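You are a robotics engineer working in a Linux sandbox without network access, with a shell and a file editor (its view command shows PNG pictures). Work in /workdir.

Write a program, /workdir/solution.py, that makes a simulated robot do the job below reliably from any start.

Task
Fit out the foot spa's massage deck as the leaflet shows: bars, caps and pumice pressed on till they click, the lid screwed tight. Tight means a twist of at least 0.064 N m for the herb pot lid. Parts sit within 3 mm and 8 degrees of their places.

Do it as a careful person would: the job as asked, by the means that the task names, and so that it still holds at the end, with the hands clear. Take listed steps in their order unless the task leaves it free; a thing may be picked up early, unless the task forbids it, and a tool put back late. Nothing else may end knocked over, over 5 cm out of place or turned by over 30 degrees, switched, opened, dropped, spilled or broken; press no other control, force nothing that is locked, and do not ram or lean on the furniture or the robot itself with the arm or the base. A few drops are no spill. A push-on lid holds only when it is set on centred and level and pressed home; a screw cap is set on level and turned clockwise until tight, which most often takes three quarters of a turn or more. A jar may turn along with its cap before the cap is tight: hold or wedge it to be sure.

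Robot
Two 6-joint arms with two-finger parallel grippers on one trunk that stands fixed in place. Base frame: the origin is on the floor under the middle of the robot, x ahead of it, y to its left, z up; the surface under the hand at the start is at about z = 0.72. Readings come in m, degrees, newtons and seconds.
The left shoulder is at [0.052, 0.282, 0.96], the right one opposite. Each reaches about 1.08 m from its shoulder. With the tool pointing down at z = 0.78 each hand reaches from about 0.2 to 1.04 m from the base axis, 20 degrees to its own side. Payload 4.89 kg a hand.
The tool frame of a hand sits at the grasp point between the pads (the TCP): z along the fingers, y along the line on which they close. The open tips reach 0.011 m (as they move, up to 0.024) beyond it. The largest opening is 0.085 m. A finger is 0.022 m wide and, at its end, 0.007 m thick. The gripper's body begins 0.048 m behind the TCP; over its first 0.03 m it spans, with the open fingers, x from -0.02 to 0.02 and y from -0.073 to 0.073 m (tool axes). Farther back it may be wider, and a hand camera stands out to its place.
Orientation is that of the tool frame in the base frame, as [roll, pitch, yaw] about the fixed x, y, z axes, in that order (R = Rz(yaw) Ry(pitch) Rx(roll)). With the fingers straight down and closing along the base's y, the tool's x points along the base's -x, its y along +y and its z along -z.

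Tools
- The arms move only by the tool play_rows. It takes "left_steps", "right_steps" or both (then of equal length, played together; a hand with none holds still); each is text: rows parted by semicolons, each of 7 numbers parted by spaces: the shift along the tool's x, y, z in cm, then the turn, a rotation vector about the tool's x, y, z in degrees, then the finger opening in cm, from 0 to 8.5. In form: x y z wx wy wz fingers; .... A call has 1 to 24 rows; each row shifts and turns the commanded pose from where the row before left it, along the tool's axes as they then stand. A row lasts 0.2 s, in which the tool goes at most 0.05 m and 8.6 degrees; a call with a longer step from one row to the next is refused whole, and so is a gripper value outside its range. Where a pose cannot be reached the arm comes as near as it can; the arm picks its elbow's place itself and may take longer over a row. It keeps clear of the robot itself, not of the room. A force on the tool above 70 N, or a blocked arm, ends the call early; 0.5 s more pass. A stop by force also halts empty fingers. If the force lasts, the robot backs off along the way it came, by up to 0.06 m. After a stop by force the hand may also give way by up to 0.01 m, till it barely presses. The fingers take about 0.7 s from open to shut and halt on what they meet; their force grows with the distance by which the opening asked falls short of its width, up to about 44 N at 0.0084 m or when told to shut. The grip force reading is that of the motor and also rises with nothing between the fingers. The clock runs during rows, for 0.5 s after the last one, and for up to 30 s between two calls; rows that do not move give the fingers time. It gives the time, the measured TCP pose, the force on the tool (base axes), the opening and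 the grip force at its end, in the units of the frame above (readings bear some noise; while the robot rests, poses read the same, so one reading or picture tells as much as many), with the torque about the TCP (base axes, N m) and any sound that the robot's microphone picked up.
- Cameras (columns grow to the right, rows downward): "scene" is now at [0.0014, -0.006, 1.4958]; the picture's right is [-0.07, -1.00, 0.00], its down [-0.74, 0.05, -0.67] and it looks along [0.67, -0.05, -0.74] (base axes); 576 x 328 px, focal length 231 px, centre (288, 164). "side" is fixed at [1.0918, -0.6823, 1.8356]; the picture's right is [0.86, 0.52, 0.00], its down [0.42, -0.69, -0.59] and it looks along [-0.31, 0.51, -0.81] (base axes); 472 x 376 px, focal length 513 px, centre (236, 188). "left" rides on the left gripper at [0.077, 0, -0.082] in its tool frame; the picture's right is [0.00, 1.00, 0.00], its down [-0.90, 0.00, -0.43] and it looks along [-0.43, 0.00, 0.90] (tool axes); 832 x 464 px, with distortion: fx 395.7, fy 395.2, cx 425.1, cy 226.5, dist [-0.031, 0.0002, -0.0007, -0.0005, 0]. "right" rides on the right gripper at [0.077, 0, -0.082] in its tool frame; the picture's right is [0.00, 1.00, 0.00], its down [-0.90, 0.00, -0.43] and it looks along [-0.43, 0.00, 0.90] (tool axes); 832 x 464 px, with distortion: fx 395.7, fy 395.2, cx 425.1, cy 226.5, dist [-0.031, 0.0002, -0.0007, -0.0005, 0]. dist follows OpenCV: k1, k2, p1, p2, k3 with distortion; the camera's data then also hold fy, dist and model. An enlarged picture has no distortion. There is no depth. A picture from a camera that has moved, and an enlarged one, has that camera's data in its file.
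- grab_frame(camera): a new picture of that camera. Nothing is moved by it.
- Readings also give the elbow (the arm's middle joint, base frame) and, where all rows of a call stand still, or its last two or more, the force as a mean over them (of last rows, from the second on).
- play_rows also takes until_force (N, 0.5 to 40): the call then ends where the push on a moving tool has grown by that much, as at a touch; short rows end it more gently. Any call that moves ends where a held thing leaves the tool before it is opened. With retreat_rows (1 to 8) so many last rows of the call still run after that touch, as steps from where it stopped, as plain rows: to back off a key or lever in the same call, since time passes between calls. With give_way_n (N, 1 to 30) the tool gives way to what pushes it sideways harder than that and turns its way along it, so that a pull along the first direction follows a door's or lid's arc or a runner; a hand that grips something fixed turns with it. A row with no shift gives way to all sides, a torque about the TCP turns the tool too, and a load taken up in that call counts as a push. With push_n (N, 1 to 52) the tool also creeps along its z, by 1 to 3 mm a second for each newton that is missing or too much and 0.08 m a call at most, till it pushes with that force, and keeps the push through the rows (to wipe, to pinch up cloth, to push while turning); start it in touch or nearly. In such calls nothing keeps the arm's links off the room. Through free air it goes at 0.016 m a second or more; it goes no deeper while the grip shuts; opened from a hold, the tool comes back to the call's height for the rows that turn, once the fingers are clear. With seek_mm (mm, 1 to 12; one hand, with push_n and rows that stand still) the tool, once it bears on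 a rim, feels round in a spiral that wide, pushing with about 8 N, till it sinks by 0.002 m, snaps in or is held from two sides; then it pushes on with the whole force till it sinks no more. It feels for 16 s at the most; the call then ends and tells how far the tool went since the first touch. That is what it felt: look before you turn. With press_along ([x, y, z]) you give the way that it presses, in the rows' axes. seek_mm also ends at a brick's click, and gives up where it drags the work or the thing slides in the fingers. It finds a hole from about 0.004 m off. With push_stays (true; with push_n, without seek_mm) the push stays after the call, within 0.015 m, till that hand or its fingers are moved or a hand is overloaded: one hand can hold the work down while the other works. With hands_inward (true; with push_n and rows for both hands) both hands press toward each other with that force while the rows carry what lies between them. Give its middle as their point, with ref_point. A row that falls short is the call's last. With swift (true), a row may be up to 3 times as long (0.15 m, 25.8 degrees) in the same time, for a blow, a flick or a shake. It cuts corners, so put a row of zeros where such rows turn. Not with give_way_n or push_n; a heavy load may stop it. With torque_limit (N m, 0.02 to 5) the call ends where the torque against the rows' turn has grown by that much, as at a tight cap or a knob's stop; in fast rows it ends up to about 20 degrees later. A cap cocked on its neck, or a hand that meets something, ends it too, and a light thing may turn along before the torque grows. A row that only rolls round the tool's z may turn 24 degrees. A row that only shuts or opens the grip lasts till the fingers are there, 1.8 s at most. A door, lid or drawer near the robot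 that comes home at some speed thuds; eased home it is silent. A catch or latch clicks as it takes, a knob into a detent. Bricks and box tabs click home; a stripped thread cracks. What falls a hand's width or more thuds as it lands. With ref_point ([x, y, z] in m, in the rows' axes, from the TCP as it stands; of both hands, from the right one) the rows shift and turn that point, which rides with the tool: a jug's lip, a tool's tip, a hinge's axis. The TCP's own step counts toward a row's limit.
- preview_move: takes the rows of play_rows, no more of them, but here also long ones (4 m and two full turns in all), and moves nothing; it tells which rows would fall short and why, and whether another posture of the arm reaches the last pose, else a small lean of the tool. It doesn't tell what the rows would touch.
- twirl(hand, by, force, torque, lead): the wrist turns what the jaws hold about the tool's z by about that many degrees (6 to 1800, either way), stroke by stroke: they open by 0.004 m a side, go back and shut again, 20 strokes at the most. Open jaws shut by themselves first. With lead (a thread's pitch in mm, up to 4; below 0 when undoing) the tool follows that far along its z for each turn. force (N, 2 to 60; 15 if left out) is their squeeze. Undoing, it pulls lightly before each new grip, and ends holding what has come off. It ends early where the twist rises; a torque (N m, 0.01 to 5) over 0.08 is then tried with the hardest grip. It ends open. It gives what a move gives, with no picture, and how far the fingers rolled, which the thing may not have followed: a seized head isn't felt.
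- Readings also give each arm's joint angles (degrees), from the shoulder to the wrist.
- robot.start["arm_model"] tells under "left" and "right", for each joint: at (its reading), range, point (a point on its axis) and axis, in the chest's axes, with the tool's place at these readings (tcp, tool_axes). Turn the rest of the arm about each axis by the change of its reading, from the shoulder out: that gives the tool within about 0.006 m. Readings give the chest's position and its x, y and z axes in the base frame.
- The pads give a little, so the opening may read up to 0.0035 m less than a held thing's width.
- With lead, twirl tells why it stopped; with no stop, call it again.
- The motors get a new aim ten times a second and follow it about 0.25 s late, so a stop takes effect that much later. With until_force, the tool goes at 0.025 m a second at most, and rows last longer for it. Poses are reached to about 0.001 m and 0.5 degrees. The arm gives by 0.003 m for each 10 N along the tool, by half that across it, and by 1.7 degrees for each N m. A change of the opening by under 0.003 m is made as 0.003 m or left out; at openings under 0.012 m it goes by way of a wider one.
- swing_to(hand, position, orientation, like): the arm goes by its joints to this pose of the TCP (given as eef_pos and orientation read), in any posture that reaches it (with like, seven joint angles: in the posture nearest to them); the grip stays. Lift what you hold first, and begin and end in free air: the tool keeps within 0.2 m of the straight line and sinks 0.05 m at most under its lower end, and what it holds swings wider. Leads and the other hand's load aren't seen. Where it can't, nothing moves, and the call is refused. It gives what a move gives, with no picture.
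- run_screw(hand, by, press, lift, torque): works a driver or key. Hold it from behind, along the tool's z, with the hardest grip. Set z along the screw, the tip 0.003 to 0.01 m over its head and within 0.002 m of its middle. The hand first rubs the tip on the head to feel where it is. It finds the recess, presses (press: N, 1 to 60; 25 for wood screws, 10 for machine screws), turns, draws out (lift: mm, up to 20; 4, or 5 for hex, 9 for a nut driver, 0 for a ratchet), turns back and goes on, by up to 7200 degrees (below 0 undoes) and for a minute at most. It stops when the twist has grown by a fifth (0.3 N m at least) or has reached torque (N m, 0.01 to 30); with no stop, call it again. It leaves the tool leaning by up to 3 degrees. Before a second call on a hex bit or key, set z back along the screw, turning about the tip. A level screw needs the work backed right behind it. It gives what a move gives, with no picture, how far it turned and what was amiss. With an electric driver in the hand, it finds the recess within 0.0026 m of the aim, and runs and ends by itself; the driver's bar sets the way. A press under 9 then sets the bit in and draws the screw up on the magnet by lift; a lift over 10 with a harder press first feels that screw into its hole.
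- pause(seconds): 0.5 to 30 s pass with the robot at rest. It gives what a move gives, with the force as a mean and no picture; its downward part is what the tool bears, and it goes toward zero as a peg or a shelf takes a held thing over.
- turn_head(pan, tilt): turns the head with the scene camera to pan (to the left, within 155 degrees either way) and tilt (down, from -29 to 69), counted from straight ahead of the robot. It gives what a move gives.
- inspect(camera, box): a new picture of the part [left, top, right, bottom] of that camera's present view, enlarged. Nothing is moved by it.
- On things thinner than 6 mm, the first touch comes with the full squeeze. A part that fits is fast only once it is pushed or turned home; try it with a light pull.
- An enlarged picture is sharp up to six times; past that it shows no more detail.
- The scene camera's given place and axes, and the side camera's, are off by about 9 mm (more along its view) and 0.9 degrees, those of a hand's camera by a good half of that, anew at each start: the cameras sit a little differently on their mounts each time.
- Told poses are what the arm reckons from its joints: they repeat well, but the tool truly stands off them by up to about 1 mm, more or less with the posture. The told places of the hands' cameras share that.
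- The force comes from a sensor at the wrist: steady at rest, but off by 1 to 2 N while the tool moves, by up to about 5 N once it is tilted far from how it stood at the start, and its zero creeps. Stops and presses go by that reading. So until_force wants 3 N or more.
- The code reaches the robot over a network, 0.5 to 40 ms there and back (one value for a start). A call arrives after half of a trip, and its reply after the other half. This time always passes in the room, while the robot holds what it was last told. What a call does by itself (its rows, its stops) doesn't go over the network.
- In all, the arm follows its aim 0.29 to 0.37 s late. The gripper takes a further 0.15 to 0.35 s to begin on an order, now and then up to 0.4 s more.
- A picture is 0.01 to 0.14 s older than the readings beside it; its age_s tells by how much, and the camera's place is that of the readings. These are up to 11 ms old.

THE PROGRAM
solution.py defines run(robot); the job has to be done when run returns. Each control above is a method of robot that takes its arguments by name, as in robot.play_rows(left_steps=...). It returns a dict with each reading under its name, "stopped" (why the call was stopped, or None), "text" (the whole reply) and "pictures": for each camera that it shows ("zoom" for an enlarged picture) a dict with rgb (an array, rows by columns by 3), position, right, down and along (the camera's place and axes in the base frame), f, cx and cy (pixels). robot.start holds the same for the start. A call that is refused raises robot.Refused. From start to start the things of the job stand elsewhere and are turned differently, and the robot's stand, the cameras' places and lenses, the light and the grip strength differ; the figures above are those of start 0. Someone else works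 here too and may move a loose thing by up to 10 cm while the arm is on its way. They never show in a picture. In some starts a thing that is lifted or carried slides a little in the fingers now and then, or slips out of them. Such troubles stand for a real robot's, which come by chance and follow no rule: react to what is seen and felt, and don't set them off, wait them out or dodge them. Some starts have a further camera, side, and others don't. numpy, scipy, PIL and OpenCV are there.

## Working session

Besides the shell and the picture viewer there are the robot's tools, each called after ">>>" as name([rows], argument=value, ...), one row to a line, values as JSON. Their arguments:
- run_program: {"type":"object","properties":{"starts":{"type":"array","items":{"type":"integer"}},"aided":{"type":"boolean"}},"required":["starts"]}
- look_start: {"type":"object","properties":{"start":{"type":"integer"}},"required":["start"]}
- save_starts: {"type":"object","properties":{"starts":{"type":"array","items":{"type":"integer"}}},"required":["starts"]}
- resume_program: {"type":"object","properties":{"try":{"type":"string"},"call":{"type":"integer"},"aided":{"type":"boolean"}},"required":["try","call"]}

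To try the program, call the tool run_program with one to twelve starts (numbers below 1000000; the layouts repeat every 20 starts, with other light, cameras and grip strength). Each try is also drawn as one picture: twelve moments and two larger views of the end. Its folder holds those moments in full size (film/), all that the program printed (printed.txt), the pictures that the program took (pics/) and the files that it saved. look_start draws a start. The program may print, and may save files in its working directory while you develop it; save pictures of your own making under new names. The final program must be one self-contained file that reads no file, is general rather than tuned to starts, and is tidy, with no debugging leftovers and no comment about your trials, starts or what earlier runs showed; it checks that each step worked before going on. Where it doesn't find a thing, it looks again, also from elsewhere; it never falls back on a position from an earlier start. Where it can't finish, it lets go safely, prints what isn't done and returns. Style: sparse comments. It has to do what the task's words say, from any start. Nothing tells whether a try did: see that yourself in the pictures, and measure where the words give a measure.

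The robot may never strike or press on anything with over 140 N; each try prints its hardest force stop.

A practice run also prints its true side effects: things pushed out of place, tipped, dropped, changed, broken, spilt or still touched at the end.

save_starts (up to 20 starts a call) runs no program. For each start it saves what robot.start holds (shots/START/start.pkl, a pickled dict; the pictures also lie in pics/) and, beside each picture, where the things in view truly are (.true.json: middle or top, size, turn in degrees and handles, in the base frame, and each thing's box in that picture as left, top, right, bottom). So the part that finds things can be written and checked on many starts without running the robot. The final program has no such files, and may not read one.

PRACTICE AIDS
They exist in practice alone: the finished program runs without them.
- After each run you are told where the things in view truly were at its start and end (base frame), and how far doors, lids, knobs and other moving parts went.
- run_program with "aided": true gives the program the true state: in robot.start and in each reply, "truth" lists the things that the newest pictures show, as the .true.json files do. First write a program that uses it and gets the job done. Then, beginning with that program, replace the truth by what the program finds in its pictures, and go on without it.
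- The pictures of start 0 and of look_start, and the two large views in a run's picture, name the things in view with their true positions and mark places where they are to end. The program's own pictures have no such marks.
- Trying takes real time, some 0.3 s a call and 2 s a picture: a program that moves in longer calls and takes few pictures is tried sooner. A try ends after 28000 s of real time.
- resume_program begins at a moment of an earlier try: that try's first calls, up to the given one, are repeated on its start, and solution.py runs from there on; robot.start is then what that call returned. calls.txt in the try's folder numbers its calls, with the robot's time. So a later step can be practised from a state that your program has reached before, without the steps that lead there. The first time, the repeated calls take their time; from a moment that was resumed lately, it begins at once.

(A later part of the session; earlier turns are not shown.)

```bash
cd /workdir && wc -l src/*.py && cat src/e_scene.py
```

```text
  187 src/a_geo.py
  124 src/b_models.py
  332 src/c_vision.py
  129 src/d_arm.py
  111 src/e_scene.py
  550 src/f_job.py
   38 src/z_debug.py
 1471 total


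# ---------------------------------------------------------------- what stands where

class Part:
    """A loose or held part. It is sure if it is known to stand upright."""

    def __init__(self, kind, T, sure=True):
        self.kind, self.pose, self.sure, self.view = kind, T, sure, None

    def middle(self):
        return (self.pose @ self.kind.middle)[:3, 3]

    def foot(self, hand):
        """Height of the lowest point of a part that is held, with the hand at the given pose."""
        return apply(hand @ self.pose, self.kind.points)[:, 2].min()


class Scene:
    def __init__(self):
        self.deck, self.mat = None, None   # the mat's frame is the deck's as it first stood
        self.loose, self.fitted, self.vacated = [], [], []
        self.upset = set()                 # kinds of which a part may have tumbled
        self.dismissed = []                # places where a closer look showed no part

    @property
    def level(self):
        return self.deck[2, 3]

    def set_level(self, level):
        """Each arm reckons heights a little differently."""
        if self.deck is not None:
            for part in self.loose:
                part.pose = raised(part.pose, level - self.level)
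            self.mat = raised(self.mat, level - self.level)
            self.deck = raised(self.deck, level - self.level)

    def holds(self, seat):
        return any(seat is taken for _, taken in self.fitted)

    def open_seats(self):
        """The empty seats of the first step that isn't done."""
        steps = ([(kind, seat) for kind, seat in step if not self.holds(seat)] for step in STEPS)
        return next((seats for seats in steps if seats), [])

    def missing(self, kind):
        """How many parts of a kind are neither fitted nor known to lie about."""
        wanted = sum(other is kind and not self.holds(seat) for step in STEPS for other, seat in step)
        return wanted - sum(part.kind is kind for part in self.loose)

    def things(self, but=None):
        return ([(DECK, self.deck)] + [(kind.shape, self.deck @ seat) for kind, seat in self.fitted]
                + [(part.kind.shape, part.pose) for part in self.loose if part is not but])

    def top(self):
        return max(apply(T, piece.points)[:, 2].max() for shape, T in self.things() for piece in shape)

    def before_leaflet(self, points):
        """How far the points keep from the space behind the mat in which the leaflet leans."""
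        x, y, z = apply(inv(self.mat), points).T
        return np.maximum(0.15 + 0.57 * z - x, np.abs(y) - 0.32).min()

    def within_mat(self, points):
        """How far the points keep from the mat's edges."""
        x, y, _ = apply(inv(self.mat), points).T
        return np.minimum(0.18 - np.abs(x + 0.04), 0.34 - np.abs(y)).min()

    def room(self, points, but=None, enough=0.012):
        """The least gap between the points and the things about them."""
        gap = min(enough, self.before_leaflet(points) + 0.01)
        for shape, T in self.things(but):
            local = apply(inv(T), points)
            for piece in shape:
                near = local[((local > piece.low - enough) & (local < piece.high + enough)).all(1)]
                if len(near):
                    gap = min(gap, (near @ piece.planes[:, :3].T + piece.planes[:, 3]).max(1).min())
        return gap

    def shows_seated(self, view, kind, seat):
        T = self.deck @ seat
        fit = fit_part(view, kind, T, [thing for thing in self.things() if not np.allclose(thing[1], T)], 1, 1, 3)
        if kind is BAR:
            # A bar has much the same outline as its rail, but hides the rail's dark slots.
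            line = view.sample(view.project(apply(T, np.linspace((-0.055, 0, 0.002), (0.055, 0, 0.002), 60)))[None]).max(-1)
            return fit.match > 0.4 and line.min() > 0.7 * np.median(line)
        return fit.match > 0.55 and apart(fit.pose, T) < 0.003

    def notice(self, view):
        """Brings the loose parts up to date with a picture and adds those that are new."""
        for part in [part for part in self.loose if part.sure]:
            others = self.things(part)
            if view.depth(part.pose[:3, 3]) < 0.55 and outline(view, part.kind.shape, part.pose, others)[3] > 0.75:
                part.pose = fit_loose(view, part.kind, part.pose, others, self.level)
                if part.pose is None:
                    self.loose.remove(part)
        unexplained = []
        for kind in KINDS:
            rise = kind.height * (1 if kind is BAR else 0.6)
            for guess in sightings(view, kind, self.level + rise, self.things()):
                if self.before_leaflet(guess[None, :3, 3] - [0, 0, rise]) > -0.03:
                    T = fit_loose(view, kind, raised(guess, -rise), self.things(), self.level)
                    if T is None:
                        unexplained.append((kind, guess))
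                    elif self.room(apply(T, [[0, 0, kind.height / 2]])) > 0.003:
                        self.loose.append(Part(kind, T, kind not in self.upset))
        for kind, guess in unexplained:
            if kind in self.upset and self.missing(kind) > 0 and all(apart(guess, T) > 0.02 for T in self.dismissed):
                fit = fit_askew([view], kind, guess, self.things())
                view.notes.append('askew %s %s %s' % (kind.name, fs(fit), fmt(fit.pose)))  #D
                if fit.match > 0.55:
                    self.loose.append(Part(kind, fit.pose, False))
```

```bash
cd /workdir && sed -n 1,420p src/f_job.py
```

```text
# ---------------------------------------------------------------- the job

PITCH_RANGE = (-52, 76)   # of a hand near the mat; its camera limits the one way, its wrist the other


def grips_on(kind, for_seating):
    """(cost, the hand's pose in the part's frame, the width gripped), the best first."""
    def grip(cost, shift=0.0, rise=0.0, pitch=0, across=False):
        width = kind.length if across else kind.width
        return (cost, pose((shift, 0, kind.tips + rise), 90 * across, pitch) @ pose((0, 0, tip_depth(width))), width)

    rise = kind.height - kind.tips - (0.013 if kind in ROLLERS else 0.003)
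    grips = [grip(0, kind.shift), grip(3, kind.shift, min(rise, 0.005))]
    if not for_seating:
        grips = [grip(0), grip(2, pitch=-20), grip(3, rise=rise), grip(4, rise=rise, pitch=-20)]
        grips += [grip(3, k * kind.length / 4) for k in (-1, 1) if kind.long]
        grips += [grip(1, across=True)] * (kind is PAD)
    return grips


def askew_grips(part):
    """(cost, the hand's pose, the width gripped, the hand's pitch that would stand the part upright)."""
    kind = part.kind
    points, yaws = apply(part.pose, kind.points), range(0, 360, 3)
    widths = np.array([np.ptp(points @ pose(yaw=yaw)[:3, 1]) for yaw in yaws])
    flat_sides = (widths < np.minimum(np.roll(widths, 1), np.roll(widths, -1)) + 0.02 * MM) & (widths < 0.07)
    shifts = (0, -0.25, 0.25) if kind.long else (0,)
    for yaw, width in zip(np.array(yaws)[flat_sides], widths[flat_sides]):
        x, y, z = part.pose[:3, 2] @ pose(yaw=yaw)[:3, :3]
        pad = gripper_shape(width)[0].points
        for pitch, depth, shift in product((PITCH_RANGE[0], -30, 0, 30, 55), (8, 2), shifts):
            middle = apply(part.pose, (shift * kind.length, 0, kind.height / 2))
            H = pose(middle, yaw, pitch) @ pose((0, 0, tip_depth(width) - depth * MM))
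            H = raised(H, max(points[:, 2].min() + 1.5 * MM - apply(H, pad)[:, 2].min(), 0))
            wanted = pitch + np.degrees(np.arctan2(-x, z))
            left = abs(wanted - np.clip(wanted, -50, 60)) + np.degrees(np.arcsin(abs(y)))
            yield left / 6 + abs(pitch) / 30 + (8 - depth) / 3 + 8 * abs(shift), H, width, wanted


def grip_at_rest(kind, held, pitch):
    """The grip, in the frame of a place on the mat, with which a hand at this pitch sets a part there, and the drop left."""
    T = pose(pitch=pitch) @ held
    foot, body = apply(T, kind.points)[:, 2].min(), apply(pose(pitch=pitch), HAND_BODY)[:, 2].min() - 2 * MM
    origin = np.r_[(T @ kind.middle)[:2, 3], min(foot, body)]
    return (0, pose(-origin, pitch=pitch), np.ptp(apply(held, kind.points)[:, 1])), foot - origin[2]


def turns_of(kind):
    return range(0, 360, 15) if kind.round else (0, 180)


class Job:
    def __init__(self, robot):
        self.robot, self.scene, self.busy, self.step = robot, Scene(), None, []
        self.arms = [Arm(robot, side) for side in ('right', 'left')]
        STATE['ctx'] = lambda: (self.scene.deck, [(p.kind.name, p.pose) for p in self.scene.loose], [(k.name, s) for k, s in self.scene.fitted])  #D

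    # ------------------------------------------------------------ getting about and looking

    def travel(self, arm, T):
        """Goes to T by way of a height at which the fingers and their load clear everything."""
        hang = max([0.024] + [P[2, 3] - arm.load.foot(P) for P in (arm.aim, upright(T), T) if arm.load])
        floor = self.scene.top() + 0.01 + hang
        if arm.aim[2, 3] < floor - 0.005:
            arm.go(raised(arm.aim, floor - arm.aim[2, 3]), 0)
        high = raised(T, max(floor - T[2, 3], 0))
        for end in (arm.aim, high):
            if tilt_of(end) > 25:
                arm.go(arm.drawn_in(upright(end)), 0)
        arm.go(high)
        if T[2, 3] < floor - MM and not arm.feel(T, 6, 4 * MM):
            raise Setback('the hand met something on its way down')

    def park(self, arm):
        if apart(arm.aim, arm.rest) > 0.01:
            if self.scene.deck is None:
                arm.go(arm.rest)
            else:
                self.travel(arm, arm.rest)

    def use(self, arm):
        if arm is self.busy:
            return
        self.park(self.arms[arm is self.arms[0]])
        known = arm.level is not None
        if not known:
            self.get_bearings(arm)
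        self.busy = arm
        self.scene.set_level(arm.level)
        if known:
            self.survey(arm)

    def get_bearings(self, arm):
        """Finds the deck, and from several views of it how the camera sits on its mount."""
        side = np.sign(arm.base[1])
        for x, y in ((0.55, 0.12), (0.42, 0.05), (0.55, -0.08), (0.6, 0.3)):
            arm.go(pose((x, y * side, 1.08)))
            views = [arm.look()]
            deck = find_deck(views[0], 0.725)
            if deck is None:
                continue
            deck = upright(deck)
            for yaw, height in ((-70, 0.15), (0, 0.11), (70, 0.15)):
                arm.go(arm.drawn_in(pose((deck @ PLATE)[:3, 3] + [0, 0, height], yaw * side) @ pose((-0.02, 0, 0))))
                views.append(arm.look())
            mount, deck, quality = calibrate(views, deck)
            log(arm.side, 'mount', fmt(mount), 'deck', fmt(deck), '%.2f' % quality)  #D
            if quality > 0.5:
                arm.mount, arm.level = mount, deck[2, 3]
                self.scene.set_level(arm.level)
                self.scene.deck = upright(deck)
                if self.scene.mat is None:
                    self.scene.mat = self.scene.deck
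                for view in views:
                    self.scene.notice(view)
                return
        raise Setback('the deck was not found')

    def glance(self, arm):
        view = arm.look()
        self.scene.notice(view)
        return view

    def survey(self, arm):
        """Takes the deck's pose anew from a view of all of it."""
        scene = self.scene
        arm.asked = arm.asked if arm.load else WIDE
        for height in (0.19, 0.19, 0.3, 0.19):
            self.travel(arm, arm.drawn_in(pose(apply(scene.deck, (-0.04, -0.015, height)))))
            view = arm.look()
            fit = Fit([view], DECK, scene.deck, spread([5, 5, 0.01], [0.01, 0.01, 2]), scene.things()[1:], 5 * MM)
            log('  survey', fs(fit), fmt(fit.pose))  #D
            if fit.match > 0.4:
                scene.deck = upright(fit.pose)
                return view
            deck = find_deck(view, scene.level)
            if deck is not None:
                scene.deck = pose((*deck[:2, 3], scene.level), yaw_of(deck))
        raise Setback('the deck was not found')

    def search(self, kinds):
        """Looks over the table from one place after another till a part of one of these kinds turns up."""
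        missing = sum(map(self.scene.missing, kinds))
        for x, y, z, yaw in ((-0.2, 0.16, 0.24, 0), (-0.2, -0.16, 0.24, 0), (-0.03, -0.2, 0.2, 0), (-0.03, 0.2, 0.2, 0),
                             (-0.05, 0.1, 0.22, 90), (-0.1, 0.1, 0.22, -110), (-0.05, -0.1, 0.22, -90), (-0.1, -0.1, 0.22, 110)):
            arm = self.arms[y > 0]
            self.use(arm)
            arm.asked = WIDE
            self.travel(arm, arm.drawn_in(self.scene.mat @ pose((x, y, z), yaw)))
            self.glance(arm)
            if sum(map(self.scene.missing, kinds)) < missing:
                return
        raise Setback(f'no {kinds[0].name} was found')

    # ------------------------------------------------------------ choosing

    def ease(self, arm, H, width, margins=(9, 6, 4, 2.5), but=None):
        """(score, opening) for standing at H about a part of this width; the score is below zero if it is tight."""
        spare = min(arm.spare_reach(H), arm.spare_reach(raised(H, 0.07)))
        best = (-np.inf, WIDE)
        if spare < 0.003 or arm.bulk(H)[:, 2].min() < self.scene.level + MM:
            return best
        headroom = self.scene.room(arm.bulk(H), but)
        for margin in margins:
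            opening = min(width + 2 * margin * MM, WIDE)
            room = min(self.scene.room(apply(H, finger_points(opening)), but), headroom) / MM
            score = 5 + min(room, margin - 1, 6) - 20 * (room < 0.3) + 100 * min(spare, 0.03) - abs(yaw_of(H)) / 90
            best = max(best, (score, opening))
            if room > margin - 1:
                break
        return best

    def stance(self, arm, kind, T, grip, margins=(9, 6, 4, 2.5), but=None):
        """(score, opening, turn) of the best way to stand about a part at T."""
        return max((*self.ease(arm, T @ pose(yaw=turn) @ grip[1], grip[2], margins, but), turn) for turn in turns_of(kind))

    def seating_score(self, arm, kind, seat, grip):
        score = self.stance(arm, kind, raised(self.scene.deck @ seat, kind.short), grip, (3,))[0]
        return max(score, 0) if np.isfinite(score) else score

    def choose(self, seats):
        """The best (score, arm, part, grip, number of the seat) for taking a part straight to its seat."""
        options = []
        for arm in self.arms:
            for part in self.scene.loose:
                mine = [i for i, (kind, _) in enumerate(seats) if kind is part.kind]
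                for grip in grips_on(part.kind, True) if mine else ():
                    score = self.stance(arm, part.kind, part.pose, grip, but=part)[0] - grip[0]
                    if score > 0:
                        options += [(score + self.seating_score(arm, *seats[i], grip) + 3 * (arm is self.busy) - 0.3 * i, arm, part, grip, i)
                                    for i in mine]
                    if score > 8:
                        break
        return max((option for option in options if option[0] > 0), key=lambda option: option[0], default=None)

    def free_spot(self, arm, part, grip, takers):
        """(score, pose) of a clear place on the mat where this arm can put the part and one of takers can take it."""
        kind, scene = part.kind, self.scene
        yaws = (0,) if kind.round else (45, 135) if kind is PAD else (0, 90)
        spots = [scene.mat @ pose((x, y, 0), yaw) for x in np.arange(-0.19, 0.11, 0.02) for y in np.arange(-0.3, 0.31, 0.02)
                 for yaw in yaws if x < -0.11 or y < -0.19]
        spots += [T for other, T in scene.vacated if other.length == kind.length]
        body = np.array([(a * (kind.length + 0.015 * (kind in ROLLERS)), b * kind.width, 0.007)
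                         for a in np.linspace(-0.5, 0.5, 7) for b in (-0.5, 0, 0.5)])

        def reaches(arm, T):
            return arm.spare_reach(pose(T[:3, 3] + [0, 0, 0.1])) > 0.005

        spots = [T for T in spots if scene.within_mat(apply(T, body)) > 0.008 and reaches(arm, T) and any(reaches(a, T) for a in takers)]
        rooms = [min(scene.room(apply(T, body), part, 0.025), scene.within_mat(apply(T, body)) * (1 if part.sure else 0.5))
                 - 0.03 * apart(T, part.pose) for T in spots]
        best = (-np.inf, None)
        for i in np.argsort(rooms)[::-1][:10]:
            put, _, turn = self.stance(arm, kind, spots[i], grip, (4,), part)
            take = max(self.stance(taker, kind, spots[i], grips_on(kind, True)[0], but=part)[0] for taker in takers)
            score = min(put, take) + rooms[i] / MM / 2
            if score > best[0]:
                best = (score, spots[i] @ pose(yaw=turn))
        return best

    def takers(self, kind, seats):
        return [arm for arm in self.arms
                if any(k is kind and self.seating_score(arm, k, seat, grips_on(k, True)[0]) >= 0 for k, seat in seats)]

    def shift_one(self, seats):
        """Moves a part that is hemmed in, or out of reach for the arm that has to seat it, to a better place."""
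        options = [(self.stance(arm, part.kind, part.pose, grip, but=part)[0] - grip[0], arm, part, grip)
                   for part in self.scene.loose if any(part.kind is kind for kind, _ in seats)
                   for arm in self.arms for grip in grips_on(part.kind, False)]
        for score, arm, part, grip in sorted(options, key=lambda option: -option[0]):
            takers = self.takers(part.kind, seats)
            spot = self.free_spot(arm, part, grip, takers)[1] if takers and np.isfinite(score) else None
            if spot is not None:
                log('== shift', arm.side, part.kind.name, '%.1f' % score, fmt(part.pose), fmt(grip[1]), '->', fmt(spot))  #D
                self.pick(arm, part, grip, score > 0)
                return self.put_down(arm, spot @ grip[1])
        raise Setback(f'no {seats[0][0].name} is within reach')

    # ------------------------------------------------------------ taking a part

    def pick(self, arm, part, grip, needs_room=True):
        kind, scene = part.kind, self.scene
        self.use(arm)
        _, arm.asked, turn = self.stance(arm, kind, part.pose, grip, but=part)
        before = part.pose
        self.travel(arm, arm.drawn_in(raised(part.pose @ pose(yaw=turn) @ grip[1], 0.065) @ pose((0.005 if kind is BAR else 0.025, 0, 0)), 0.003))
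        above = self.glance(arm)
        if part not in scene.loose or apart(before, part.pose) > 0.012:
            raise Setback(f'the {kind.name} is not where it was')
        score, arm.asked, turn = self.stance(arm, kind, part.pose, grip, but=part)
        log('look', fmt(part.pose), '%.1f' % score, turn, arm.asked)  #D
        if score < (0 if needs_room else -100):
            raise Setback(f'there is no room to take the {kind.name}')
        T = upright(part.pose @ pose(yaw=turn))
        H = T @ grip[1]
        arm.go(raised(H, 0.05))
        if not arm.play(arm.line(H, 4 * MM, False) + [H], until_force=6):
            raise Setback(f'a finger met something at the {kind.name}')
        view = arm.look()
        fit = fit_part(view, kind, T, scene.things(part), 6, 3, 6)
        middle = apply(T, (0, 0, kind.height / 2))
        slants = [(middle - v.cam[:3, 3])[:2] / (v.cam[2, 3] - middle[2]) for v in (above, view)]
        error = (fit.pose - T)[:2, 3] @ (slants[1] - slants[0]) / np.sum((slants[1] - slants[0]) ** 2)
        log('  around', fs(fit), 'vs above', fmt(inv(T) @ fit.pose), 'z error %.1f' % (error / MM))  #D
        if fit.match < 0.5 or apart(fit.pose, T) > 0.008:
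            raise Setback(f'the {kind.name} is not between the fingers')
        if abs(error) > 0.0045:
            part.pose = pose((*(-error * slants[0]), error)) @ part.pose
            raise Setback(f'the {kind.name} stands at another height')
        held = inv(grip[1])
        held[:3, 3] = apply(inv(view.hand), fit.pose[:3, 3]) * [1, 0, 1]
        self.close_on(arm, part, held, grip[2])
        part.view = view

    def close_on(self, arm, part, held, width):
        arm.grip(width - part.kind.squeeze, 2)
        log('  grip', forces(arm), '%.1f' % (width / MM))  #D
        if not arm.holds() or abs(arm.read('width') - width + 0.001) > 0.004:
            raise Setback(f'the grip on the {part.kind.name} failed')
        self.scene.loose.remove(part)
        if part.sure and abs(part.pose[2, 3] - self.scene.level) < 0.002:
            self.scene.vacated.append((part.kind, part.pose))
        part.pose, arm.load, arm.clicked = held, part, False
        log('  load', fmt(part.pose))  #D

    def check_hold(self, arm, view):
        """Compares the held part with the picture taken as it was gripped."""
        part = arm.load
        if not arm.holds():
            raise Setback(f'the {part.kind.name} slipped out')
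        fingers, body = (covered(view, [thing]) for thing in view.gripper)
        shift, alike = picture_shift(part.view, view, cv2.dilate(body, np.ones((3, 3), np.uint8)) > fingers)
        ends = view.project(apply(view.hand @ part.pose, [(x, 0, part.kind.height) for x in (0, MM)]))
        slide = shift[1] / (ends[1, 1] - ends[0, 1]) * MM
        log('  held', shift, '%.2f' % alike, '%.1f' % (slide / MM), forces(arm)[-10:])  #D
        if abs(slide) > 1.2 * MM or alike < 0.25:
            part.pose = raised(part.pose, -0.01)
            raise Setback(f'the {part.kind.name} has slid in the fingers')
        part.pose = pose((slide, 0, 0)) @ part.pose

    def let_go(self, arm, margin=3 * MM):
        arm.load = None
        arm.grip(arm.read('width') + 0.001 + 2 * margin, 2)
        arm.go(raised(arm.aim, 0.05), 0)

    def put_down(self, arm, H):
        """Sets the load on the mat by feel, with the hand about at H."""
        part = arm.load
        self.travel(arm, raised(H, 0.07))
        if arm.feel(raised(H, 0.015), 4, 4 * MM):
            arm.feel(raised(H, -min(0.025, apply(H, HAND_BODY)[:, 2].min() - self.scene.level - MM)), 4, 1.5 * MM)
        log('  put', fmt(H), 'at %.1f' % ((arm.hand()[2, 3] - H[2, 3]) / MM), forces(arm))  #D
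        part.pose = H @ part.pose
        self.let_go(arm, 4 * MM)
        self.scene.loose.append(part)

    # ------------------------------------------------------------ parts that have tumbled

    def examine(self, part):
        """Finds from three sides how a doubtful part lies."""
        scene, kind, about = self.scene, part.kind, part.middle()
        over = pose((*about[:2], scene.top() + 0.035))
        arm = max(self.arms, key=lambda arm: min(arm.spare_reach(over), 0.04) + 0.02 * (arm is self.busy))
        self.use(arm)
        arm.asked, views = WIDE, []
        for yaw in (-70, 0, 70):
            T = arm.drawn_in(over @ pose(yaw=yaw) @ pose((-0.03, 0, 0)))
            self.travel(arm, raised(T, max(-2 * scene.before_leaflet(apply(T, finger_points(WIDE))), 0)))
            views.append(arm.look())
        guess = triangulate(views, kind, about, scene.things(part))
        fit = None if guess is None else fit_askew(views, kind, guess, scene.things(part))
        if fit:  #D
            log('examine', kind.name, fmt(pose(about)), fmt(guess), fs(fit), fmt(fit.pose @ kind.middle), 'tilt %.0f' % tilt_of(fit.pose))  #D
            for view, marks in zip(views, fit.marks): view.marks.append(marks)  #D
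        if fit is None or fit.match < 0.5:
            scene.loose.remove(part)
            scene.dismissed.append(over)
            raise Setback(f'the {kind.name} is not where it was')
        part.pose = fit.pose
        log('  ', views[-1].notes)  #D
        part.sure = np.radians(tilt_of(part.pose)) * kind.length < 0.004
        if part.sure:
            T = upright(part.pose @ kind.middle) @ inv(kind.middle)
            part.pose = raised(T, (scene.level - T[2, 3]) * (abs(scene.level - T[2, 3]) < 0.003))

    def set_right(self, part):
        """Puts a part that lies askew on the mat, as nearly upright as the hand can turn it in one go."""
        scene, kind = self.scene, part.kind
        options = []
        for (cost, H, width, wanted), arm in product(askew_grips(part), self.arms):
            score, opening = self.ease(arm, H, width, but=part)
            if score > 0:
                options.append((score - cost + 3 * (arm is self.busy), arm, H, width, opening, wanted))
        if not options:
            raise Setback(f'there is no room to take the {kind.name}')
        score, arm, H, width, opening, wanted = max(options, key=lambda option: option[0])
        held = inv(H) @ part.pose
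        for pitch in dict.fromkeys(np.clip(wanted, PITCH_RANGE[0], PITCH_RANGE[1]).clip(-most, most) for most in (90, 68, 60, 45, 30, 0)):
            grip, drop = grip_at_rest(kind, held, pitch)
            score, spot = self.free_spot(arm, part, grip, self.arms)
            if score > 0 and drop < 0.01:
                break
        log('== right', arm.side, kind.name, fmt(H), 'w %.1f wanted %.0f' % (width / MM, wanted), '->', fmt(spot @ grip[1]), '%.1f' % score)  #D
        self.use(arm)
        arm.asked = opening
        self.travel(arm, H)
        self.close_on(arm, part, held, width)
        self.put_down(arm, spot @ grip[1])

    # ------------------------------------------------------------ seating it

    def offer(self, arm, seat):
        """Brings the held part just over its seat, guided by pictures; gives the hand's pose for the part at home."""
        scene, part = self.scene, arm.load
        kind, over = part.kind, part.kind.entry + 0.005
        self.travel(arm, raised(scene.deck @ seat @ inv(part.pose), over))
        view = arm.look()
        self.check_hold(arm, view)
        shifts = np.array([(x, y, 0) for x in range(-10, 11) for y in range(-10, 11)]) * MM / 4
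        shift = best_shift(view, DECK, scene.deck, scene.things()[1:], shifts, (scene.deck @ seat)[:3, 3])
        log('  deck m0', fmt(pose(shift) @ scene.deck), 'at seat', fmt(pose(shift)))  #D
        home = pose(shift) @ scene.deck @ seat @ inv(part.pose)
        arm.go(raised(home, over))
        return home

    def lower(self, arm, home):
        """Lowers the held part into its seat. Where it meets the rim, it is lifted and tried a little aside."""
        kind = arm.load.kind
        deepest = kind.short if kind is BLOCK else -0.003
        for aside in ((0, 0), (-1, 0), (1, 0), (0, 1), (0, -1), (-1, 1), (-1, -1), (1, 1), (1, -1), (-2, 0), (2, 0)):
            T = home @ pose((*np.array(aside) * MM, 0))
            if any(aside):
                arm.go(raised(arm.aim, 0.003), 0)
                arm.go(raised(T, arm.aim[2, 3] - T[2, 3]))
            arm.feel(raised(T, deepest), 7, 1.5 * MM)
            gap = arm.hand()[2, 3] - home[2, 3] - kind.short
            log('  gap', aside, '%.1f' % (gap / MM), fmt(inv(home) @ arm.hand()), forces(arm))  #D
            if not arm.holds():
                raise Setback(f'the {kind.name} slipped out')
            if gap < (3 if kind is LID else 2) * MM:
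                return
        raise Setback(f'the {kind.name} does not go into its seat')

    def press(self, arm, kind, seat):
        """Presses a part home with the shut fingertips."""
        top = pose(apply(self.scene.deck @ seat, (0, 0, kind.height + tip_depth(0))), yaw_of(arm.aim))
        arm.asked = 0.0
        if apart(arm.aim, top) > 0.04:
            self.travel(arm, raised(top, 0.03))
        arm.go(raised(top, 0.03), 0)
        arm.go(raised(top, 0.012))
        arm.feel(raised(top, -0.003), 4, 1.5 * MM)
        log('  tips touch %.1f' % ((arm.hand()[2, 3] - top[2, 3]) / MM), forces(arm))  #D
        for force in (30, 50, 52):
            if not arm.clicked:
                gap = arm.push(force, 6) - top[2, 3]
                log('  press', force, '%.1f' % (gap / MM))  #D
        arm.go(raised(arm.aim, 0.03), 0)
```

```bash
cd /workdir && sed -n 420,560p src/f_job.py; cat src/d_arm.py src/z_debug.py dev/p_drop.py
```

```text
        arm.go(raised(arm.aim, 0.03), 0)
        if not arm.clicked:
            raise Setback(f'the {kind.name} did not click')

    def screw(self, arm, seat):
        """Turns the lid, which lies on the pot between the fingers, until the twist rises and it turns no more."""
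        for _ in range(4):
            arm.reading = self.robot.twirl(hand=arm.side, by=720, force=20, torque=0.12, lead=3)
            arm.aim, arm.asked = arm.hand(), arm.read('width')
            extra(arm.reading)  #D
            log('  twirl', fmt(inv(self.scene.deck @ seat) @ arm.hand()), forces(arm))  #D
            if arm.reading['fingers rolled'] < 15:
                return arm.go(raised(arm.aim, 0.05), 0)
        raise Setback('the lid does not come tight')

    def review(self, arm):
        """Looks at the seats of the step in hand: gives up those found empty, and finishes parts that fell into place."""
        scene = self.scene
        view = self.survey(arm)
        for kind, seat in self.step:
            seated = scene.shows_seated(view, kind, seat)
            if seated != scene.holds(seat):  #D
                log('  REVIEW', kind.name, seated, fmt(seat))  #D
            if scene.holds(seat) and not seated and not kind.clicks:
                scene.fitted = [entry for entry in scene.fitted if entry[1] is not seat]
            elif seated and not scene.holds(seat):
                scene.loose = [part for part in scene.loose if part.kind is not kind or apart(part.pose, scene.deck @ seat) > 0.005]
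                if kind.clicks:
                    self.press(arm, kind, seat)
                if kind is LID:
                    grip = grips_on(kind, True)[0]
                    _, arm.asked, turn = self.stance(arm, kind, raised(scene.deck @ seat, kind.short), grip, (5,))
                    self.travel(arm, raised(scene.deck @ seat, kind.short) @ pose(yaw=turn) @ grip[1])
                    self.screw(arm, seat)
                scene.fitted.append((kind, seat))
        return view

    def install(self, arm, part, grip, seat):
        kind = part.kind
        log('==', arm.side, kind.name, fmt(part.pose), '->', fmt(seat), grip[0])  #D
        self.pick(arm, part, grip)
        turn = self.stance(arm, kind, raised(self.scene.deck @ seat, kind.short), grip, (3,))[2]
        self.lower(arm, self.offer(arm, seat @ pose(yaw=turn)))
        if kind is LID:
            arm.load = None
            self.screw(arm, seat)
        else:
            self.let_go(arm)
        if kind.clicks:
            self.press(arm, kind, seat)
        self.scene.fitted.append((kind, seat))
        self.review(arm)

    def empty_hand(self, arm):
        part = arm.load
        if part and arm.holds():
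            grip = grip_at_rest(part.kind, part.pose, 0)[0]
            part.sure = False
            self.put_down(arm, self.free_spot(arm, Part(part.kind, arm.aim, False), grip, self.arms)[1] @ grip[1])
        elif part or arm.holds():
            self.let_go(arm)

    def recover(self):
        """Empties the hand and finds out what a setback has left."""
        arm, scene = self.busy, self.scene
        if arm is None:
            return
        scene.upset.update(kind for kind, _ in self.step)
        part = arm.load
        self.empty_hand(arm)
        arm.go(raised(arm.aim, scene.level + 0.16 - arm.aim[2, 3]), 0)
        arm.asked = WIDE
        arm.go(arm.drawn_in(upright(arm.aim) @ pose((-0.02, 0, 0))))
        self.glance(arm)
        scene.notice(self.review(arm))
        if part and scene.missing(part.kind) > 0:
            self.search([part.kind])

    def advance(self):
        """Does the next thing that the leaflet calls for."""
        for arm in self.arms:
            if arm.level is None:
                self.use(arm)
        seats = self.scene.open_seats()
        self.step = next(step for step in STEPS if any(seat is seats[0][1] for _, seat in step))
        doubtful = next((part for part in self.scene.loose if not part.sure), None)
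        choice = None if doubtful else self.choose(seats)
        if doubtful:
            self.examine(doubtful)
            if not doubtful.sure:
                self.set_right(doubtful)
        elif choice:
            _, arm, part, grip, i = choice
            self.install(arm, part, grip, seats[i][1])
        elif any(part.kind is kind for part in self.scene.loose for kind, _ in seats):
            self.shift_one(seats)
        else:
            self.search([kind for kind, _ in seats])

    def fit_out(self):
        most, tries, troubled = 0, 0, False
        while self.scene.open_seats() and tries < 20:
            try:
                if troubled:
                    self.recover()
                troubled = False
                self.advance()
            except (Setback, self.robot.Refused) as setback:
                log('SETBACK', setback)  #D
                troubled = True
            count = len(self.scene.fitted)
            most, tries = max(most, count), 0 if count > most else tries + 1

    def withdraw(self):
        for arm in sorted(self.arms, key=lambda arm: arm is not self.busy):
            try:
                self.empty_hand(arm)
                self.park(arm)
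            except (Setback, self.robot.Refused) as setback:
                print(f'The {arm.side} hand could not be taken clear: {setback}.')


def run(robot):
    job = Job(robot)
    try:  #D
        job.fit_out()
        job.withdraw()
    finally:  #D
        dump()  #D
    missing = [kind.name for step in STEPS for kind, seat in step if not job.scene.holds(seat)]
    print('Not fitted: ' + ', '.join(missing) if missing else 'The deck is fitted out.')


# ---------------------------------------------------------------- the arms

WIDE = 0.085
GIVE = 0.0005   # m by which the aim lies beyond the hand for each newton of push


class Setback(Exception):
    pass


class Arm:
    def __init__(self, robot, side):
        self.robot, self.side, self.reading = robot, side, robot.start
        self.aim, self.asked, self.load = self.hand(), WIDE, None
        self.mount, self.gains, self.level, self.clicked = np.eye(4), None, None, False
        model = robot.start['arm_model'][side]
        points, axis = np.array(model['point'], float), np.array(model['axis'][1], float)
        flat = points - np.outer(points @ axis, axis)
        self.base = points[0] + robot.start['chest position']
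        self.offset = (points[5] - points[0]) @ axis
        self.span = np.linalg.norm(flat[3] - flat[1]) + np.linalg.norm(flat[4] - flat[3])
        self.wrist = np.linalg.norm(np.cross(points[6] - points[5], model['axis'][6]))
        self.tool = abs((points[5] - model['tcp']) @ model['axis'][6])
        self.rest = pose(self.base + [0.38, np.sign(self.base[1]) * 0.12, 0.08])

    def read(self, name):
        return self.reading[f'{self.side}_{name}']

    def hand(self):
        roll, pitch, yaw = self.read('orientation')
        return pose(self.read('eef_pos'), yaw, pitch, roll) @ FLIP

    def holds(self):
        return self.read('width') > self.asked + 1.3 * MM

    def wrist_joints(self, T):
        """The two crossings of the wrist's axes and the forearm's end, with the hand at T; None if it can't stand so."""
        p = T[:3, 3] + self.tool * T[:3, 2] - self.base
        radius = np.hypot(*p[:2])
        bearing = np.arctan2(p[1], p[0]) - np.arcsin(self.offset / max(radius, 0.3))
        across = np.array([-np.sin(bearing), np.cos(bearing), 0])
        ahead = np.cross(across, T[:3, 2])
        size = np.linalg.norm(ahead)
        if radius < 0.3 or size < 0.45 or abs(yaw_of(T) - np.degrees(bearing)) > 160 or abs(yaw_of(T)) > 150:
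            return None
        return self.base + np.cumsum([p, -self.wrist * ahead / size, -self.offset * across], axis=0)

    def spare_reach(self, T):
        """How much farther the arm could stretch with the hand at T; below zero if it can't get there."""
        joints = self.wrist_joints(T)
        return -1.0 if joints is None else self.span - np.linalg.norm(joints[2] - self.base)

    def bulk(self, T):
        """Points on the hand's body, its camera and the wrist."""
        return np.concatenate([apply(T, HAND_BODY), *(joint + WRIST_JOINT for joint in self.wrist_joints(T))])

    def drawn_in(self, T, spare=0.02):
        """T, moved toward the arm's base as far as needed to be in easy reach."""
        way = (self.base - T[:3, 3]) * [1, 1, 0]
        way *= 0.01 / np.linalg.norm(way)
        for _ in range(40):
            if not -1 < self.spare_reach(T) < spare:
                break
            T = pose(way) @ T
        return T

    def play(self, path, **options):
        """Takes the hand through the poses of path, one a row. False if it was stopped on the way."""
        for first in range(0, len(path), 24):
            poses = [self.aim] + path[first:first + 24]
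            rows = [[*untwist(FLIP @ inv(a) @ b @ FLIP) / spread(10, 1), self.asked * 100] for a, b in zip(poses, poses[1:])]
            text = '; '.join(' '.join(f'{v:.4f}' for v in row) for row in rows)
            self.reading = self.robot.play_rows(**{f'{self.side}_steps': text}, **options)
            self.aim = poses[-1]
            extra(self.reading)  #D
            self.clicked |= any(line.startswith('heard') and ('snap' in line or 'click' in line)
                                for line in self.reading['text'].splitlines())
            if self.reading['stopped']:
                self.aim = self.hand()
                return False
        return True

    def line(self, T, stride, eased):
        a, b = (np.r_[P[:3, 3], Rotation.from_matrix(P[:3, :3]).as_euler('xyz', True)[::-1]] for P in (self.aim, T))
        n = max(np.linalg.norm(b[:3] - a[:3]) / stride, np.abs(b[3:] - a[3:]).sum() / 8)
        n = int(np.ceil(1.5 * n if eased else n)) + eased
        t = np.linspace(0, 1, max(n, 1) + 1)[1:]
        return [pose(v[:3], *v[3:]) for v in a + np.outer(t * t * (3 - 2 * t) if eased else t, b - a)]

    def go(self, T, settle=2, stride=0.045):
        """Goes to T through free air. At rest there, the reading tells how far the aim has drifted."""
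        for _ in range(2):
            if not self.play(self.line(T, stride, True) + [T] * settle):
                raise Setback(f'the {self.side} arm was stopped on its way')
            drift = untwist(inv(T) @ self.hand()) * (settle >= 2)
            if np.abs(drift / spread(2, 1.2)).max() < 1:
                self.aim = T @ twist(drift / 2)
                return
            log('off aim', fmt(twist(drift)))  #D
            self.aim = self.hand()

    def feel(self, T, force, stride=2 * MM):
        """Goes slowly toward T; False if it met something."""
        return self.play(self.line(T, stride, False), until_force=force)

    def push(self, force, rows, **options):
        """Presses down with this force and eases off again; gives the height that the hand came to."""
        self.play([self.aim] * rows, push_n=force, **options)
        T, give = self.hand(), GIVE * max(self.read('force')[2] - 1, 0)
        self.aim = raised(T, -give)
        self.play(self.line(T, 4 * MM, False) + [T])
        return T[2, 3]

    def grip(self, opening, wait=1):
        self.asked = float(np.clip(opening, 0, WIDE))
        self.play([self.aim] * (1 + wait))

    def look(self):
        picture = self.robot.inspect(camera=self.side, box=[0, 0, 832, 464])['pictures']['zoom']
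        if self.gains is None:
            self.gains = white_balance(picture['rgb'])
        view = View(picture, self.gains, self.mount)
        view.gripper.append((gripper_shape(self.read('width')), view.hand))
        if self.load:
            view.gripper.append((self.load.kind.shape, view.hand @ self.load.pose))
        keep(self, view, picture)  #D
        return view


import pickle, time, os, re
np.set_printoptions(precision=4, suppress=True, linewidth=220)
LOG = open('log.txt', 'w') if 'solution' in __name__ or __name__ != 'lib' else None
KEPT, STATE = [], {'calls': 0, 'clock': 0}
KNOWN = {'stopped', 'text', 'clock', 'pictures', 'chest position', 'chest axes', 'head pan, tilt', 'truth'}
_init = View.__init__
def _new(self, *a):
    _init(self, *a); self.marks = []; self.notes = []
View.__init__ = _new
def log(*a):
    print('[%4.0f c%d #%d]' % (STATE['clock'], STATE['calls'] + len(KEPT), len(KEPT) - 1), *a, flush=True, file=LOG)
def extra(r):
    STATE['clock'] = r.get('clock', STATE['clock']); STATE['calls'] += 1
    more = [l for l in r['text'].split('\n') if not l.startswith(('left_', 'right_', 'left j', 'right j', 'clock', 'chest', 'head pan', 'truth'))]
    more = [l.replace('the force on the tool changed by as much as was asked; the commanded pose now lies on the row\'s line, as far along as the tool got', 'touch') for l in more]
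    if more: log('   ~', ' | '.join(more)[:400])
def flush():
    for k in KEPT:
        v = k.pop('view', None)
        if v is not None:
            k['marks'] = [(v.project(P).astype(np.float16), g) for P, g in v.marks]; k['notes'] = v.notes
def keep(arm, view, picture):
    for k in KEPT[:-8]:
        v = k.pop('view', None)
        if v is not None:
            k['marks'] = [(v.project(P).astype(np.float16), g) for P, g in v.marks]; k['notes'] = v.notes
    KEPT.append(dict(view=view, side=arm.side, gains=arm.gains, mount=arm.mount, width=arm.read('width'), hand=arm.hand(),
                     pic={k: v for k, v in picture.items() if k != 'rgb'}, clock=STATE['clock'], ctx=pickle.dumps(STATE.get('ctx', lambda: None)())))
def dump():
    flush(); pickle.dump(KEPT, open('kept.pkl', 'wb'))
def fmt(T):
    return '(%.1f %.1f %.1f | %.1f %.1f %.1f)' % (*(T[:3, 3] / MM), *Rotation.from_matrix(T[:3, :3]).as_euler('xyz', True))
def fs(fit):
    return 'm%.2f s%.2f r%.2f' % (fit.match, fit.seen, getattr(fit, 'rms', 9))
def forces(arm):
    return 'F%s T%s w%.1f g%.0f' % (np.round(arm.read('force'), 1), np.round(arm.read('torque'), 3), arm.read('width') / MM, arm.read('gripper_force'))


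_offer, _rng, _drops = Job.offer, np.random.default_rng(), {}
def offer(self, arm, seat):
    part = arm.load; kind = part.kind
    chance = 0.25 if kind in ROLLERS else 0.5 if kind is BAR else 0.75
    if _drops.get(kind, 0) < (1 if kind in ROLLERS or kind in (BASKET, BLOCK, LID, PUMICE) else 2) and _rng.random() < chance:
        _drops[kind] = _drops.get(kind, 0) + 1
        T = self.scene.deck @ seat @ inv(part.pose)
        floor = self.scene.top() + 0.01 + max(0.024, T[2, 3] - part.foot(T))
        if _rng.random() < 0.3:
            path = arm.line(raised(arm.aim, floor - arm.aim[2, 3]), 0.045, True); k = 1
        else:
            arm.go(raised(arm.aim, floor - arm.aim[2, 3]), 0)
            path = arm.line(raised(T, floor - T[2, 3]), 0.045, True); k = int(_rng.integers(0, max(len(path) - 2, 1)))
        if k: arm.play(path[:k])
        arm.asked += 0.02
        arm.play((path[k:] + path[-1:] * 4)[:4])
        arm.asked = arm.read('width')
        log('INJECT', kind.name, fmt(inv(self.scene.deck) @ arm.hand()))
        raise Setback('injected')
    return _offer(self, arm, seat)
Job.offer = offer
```

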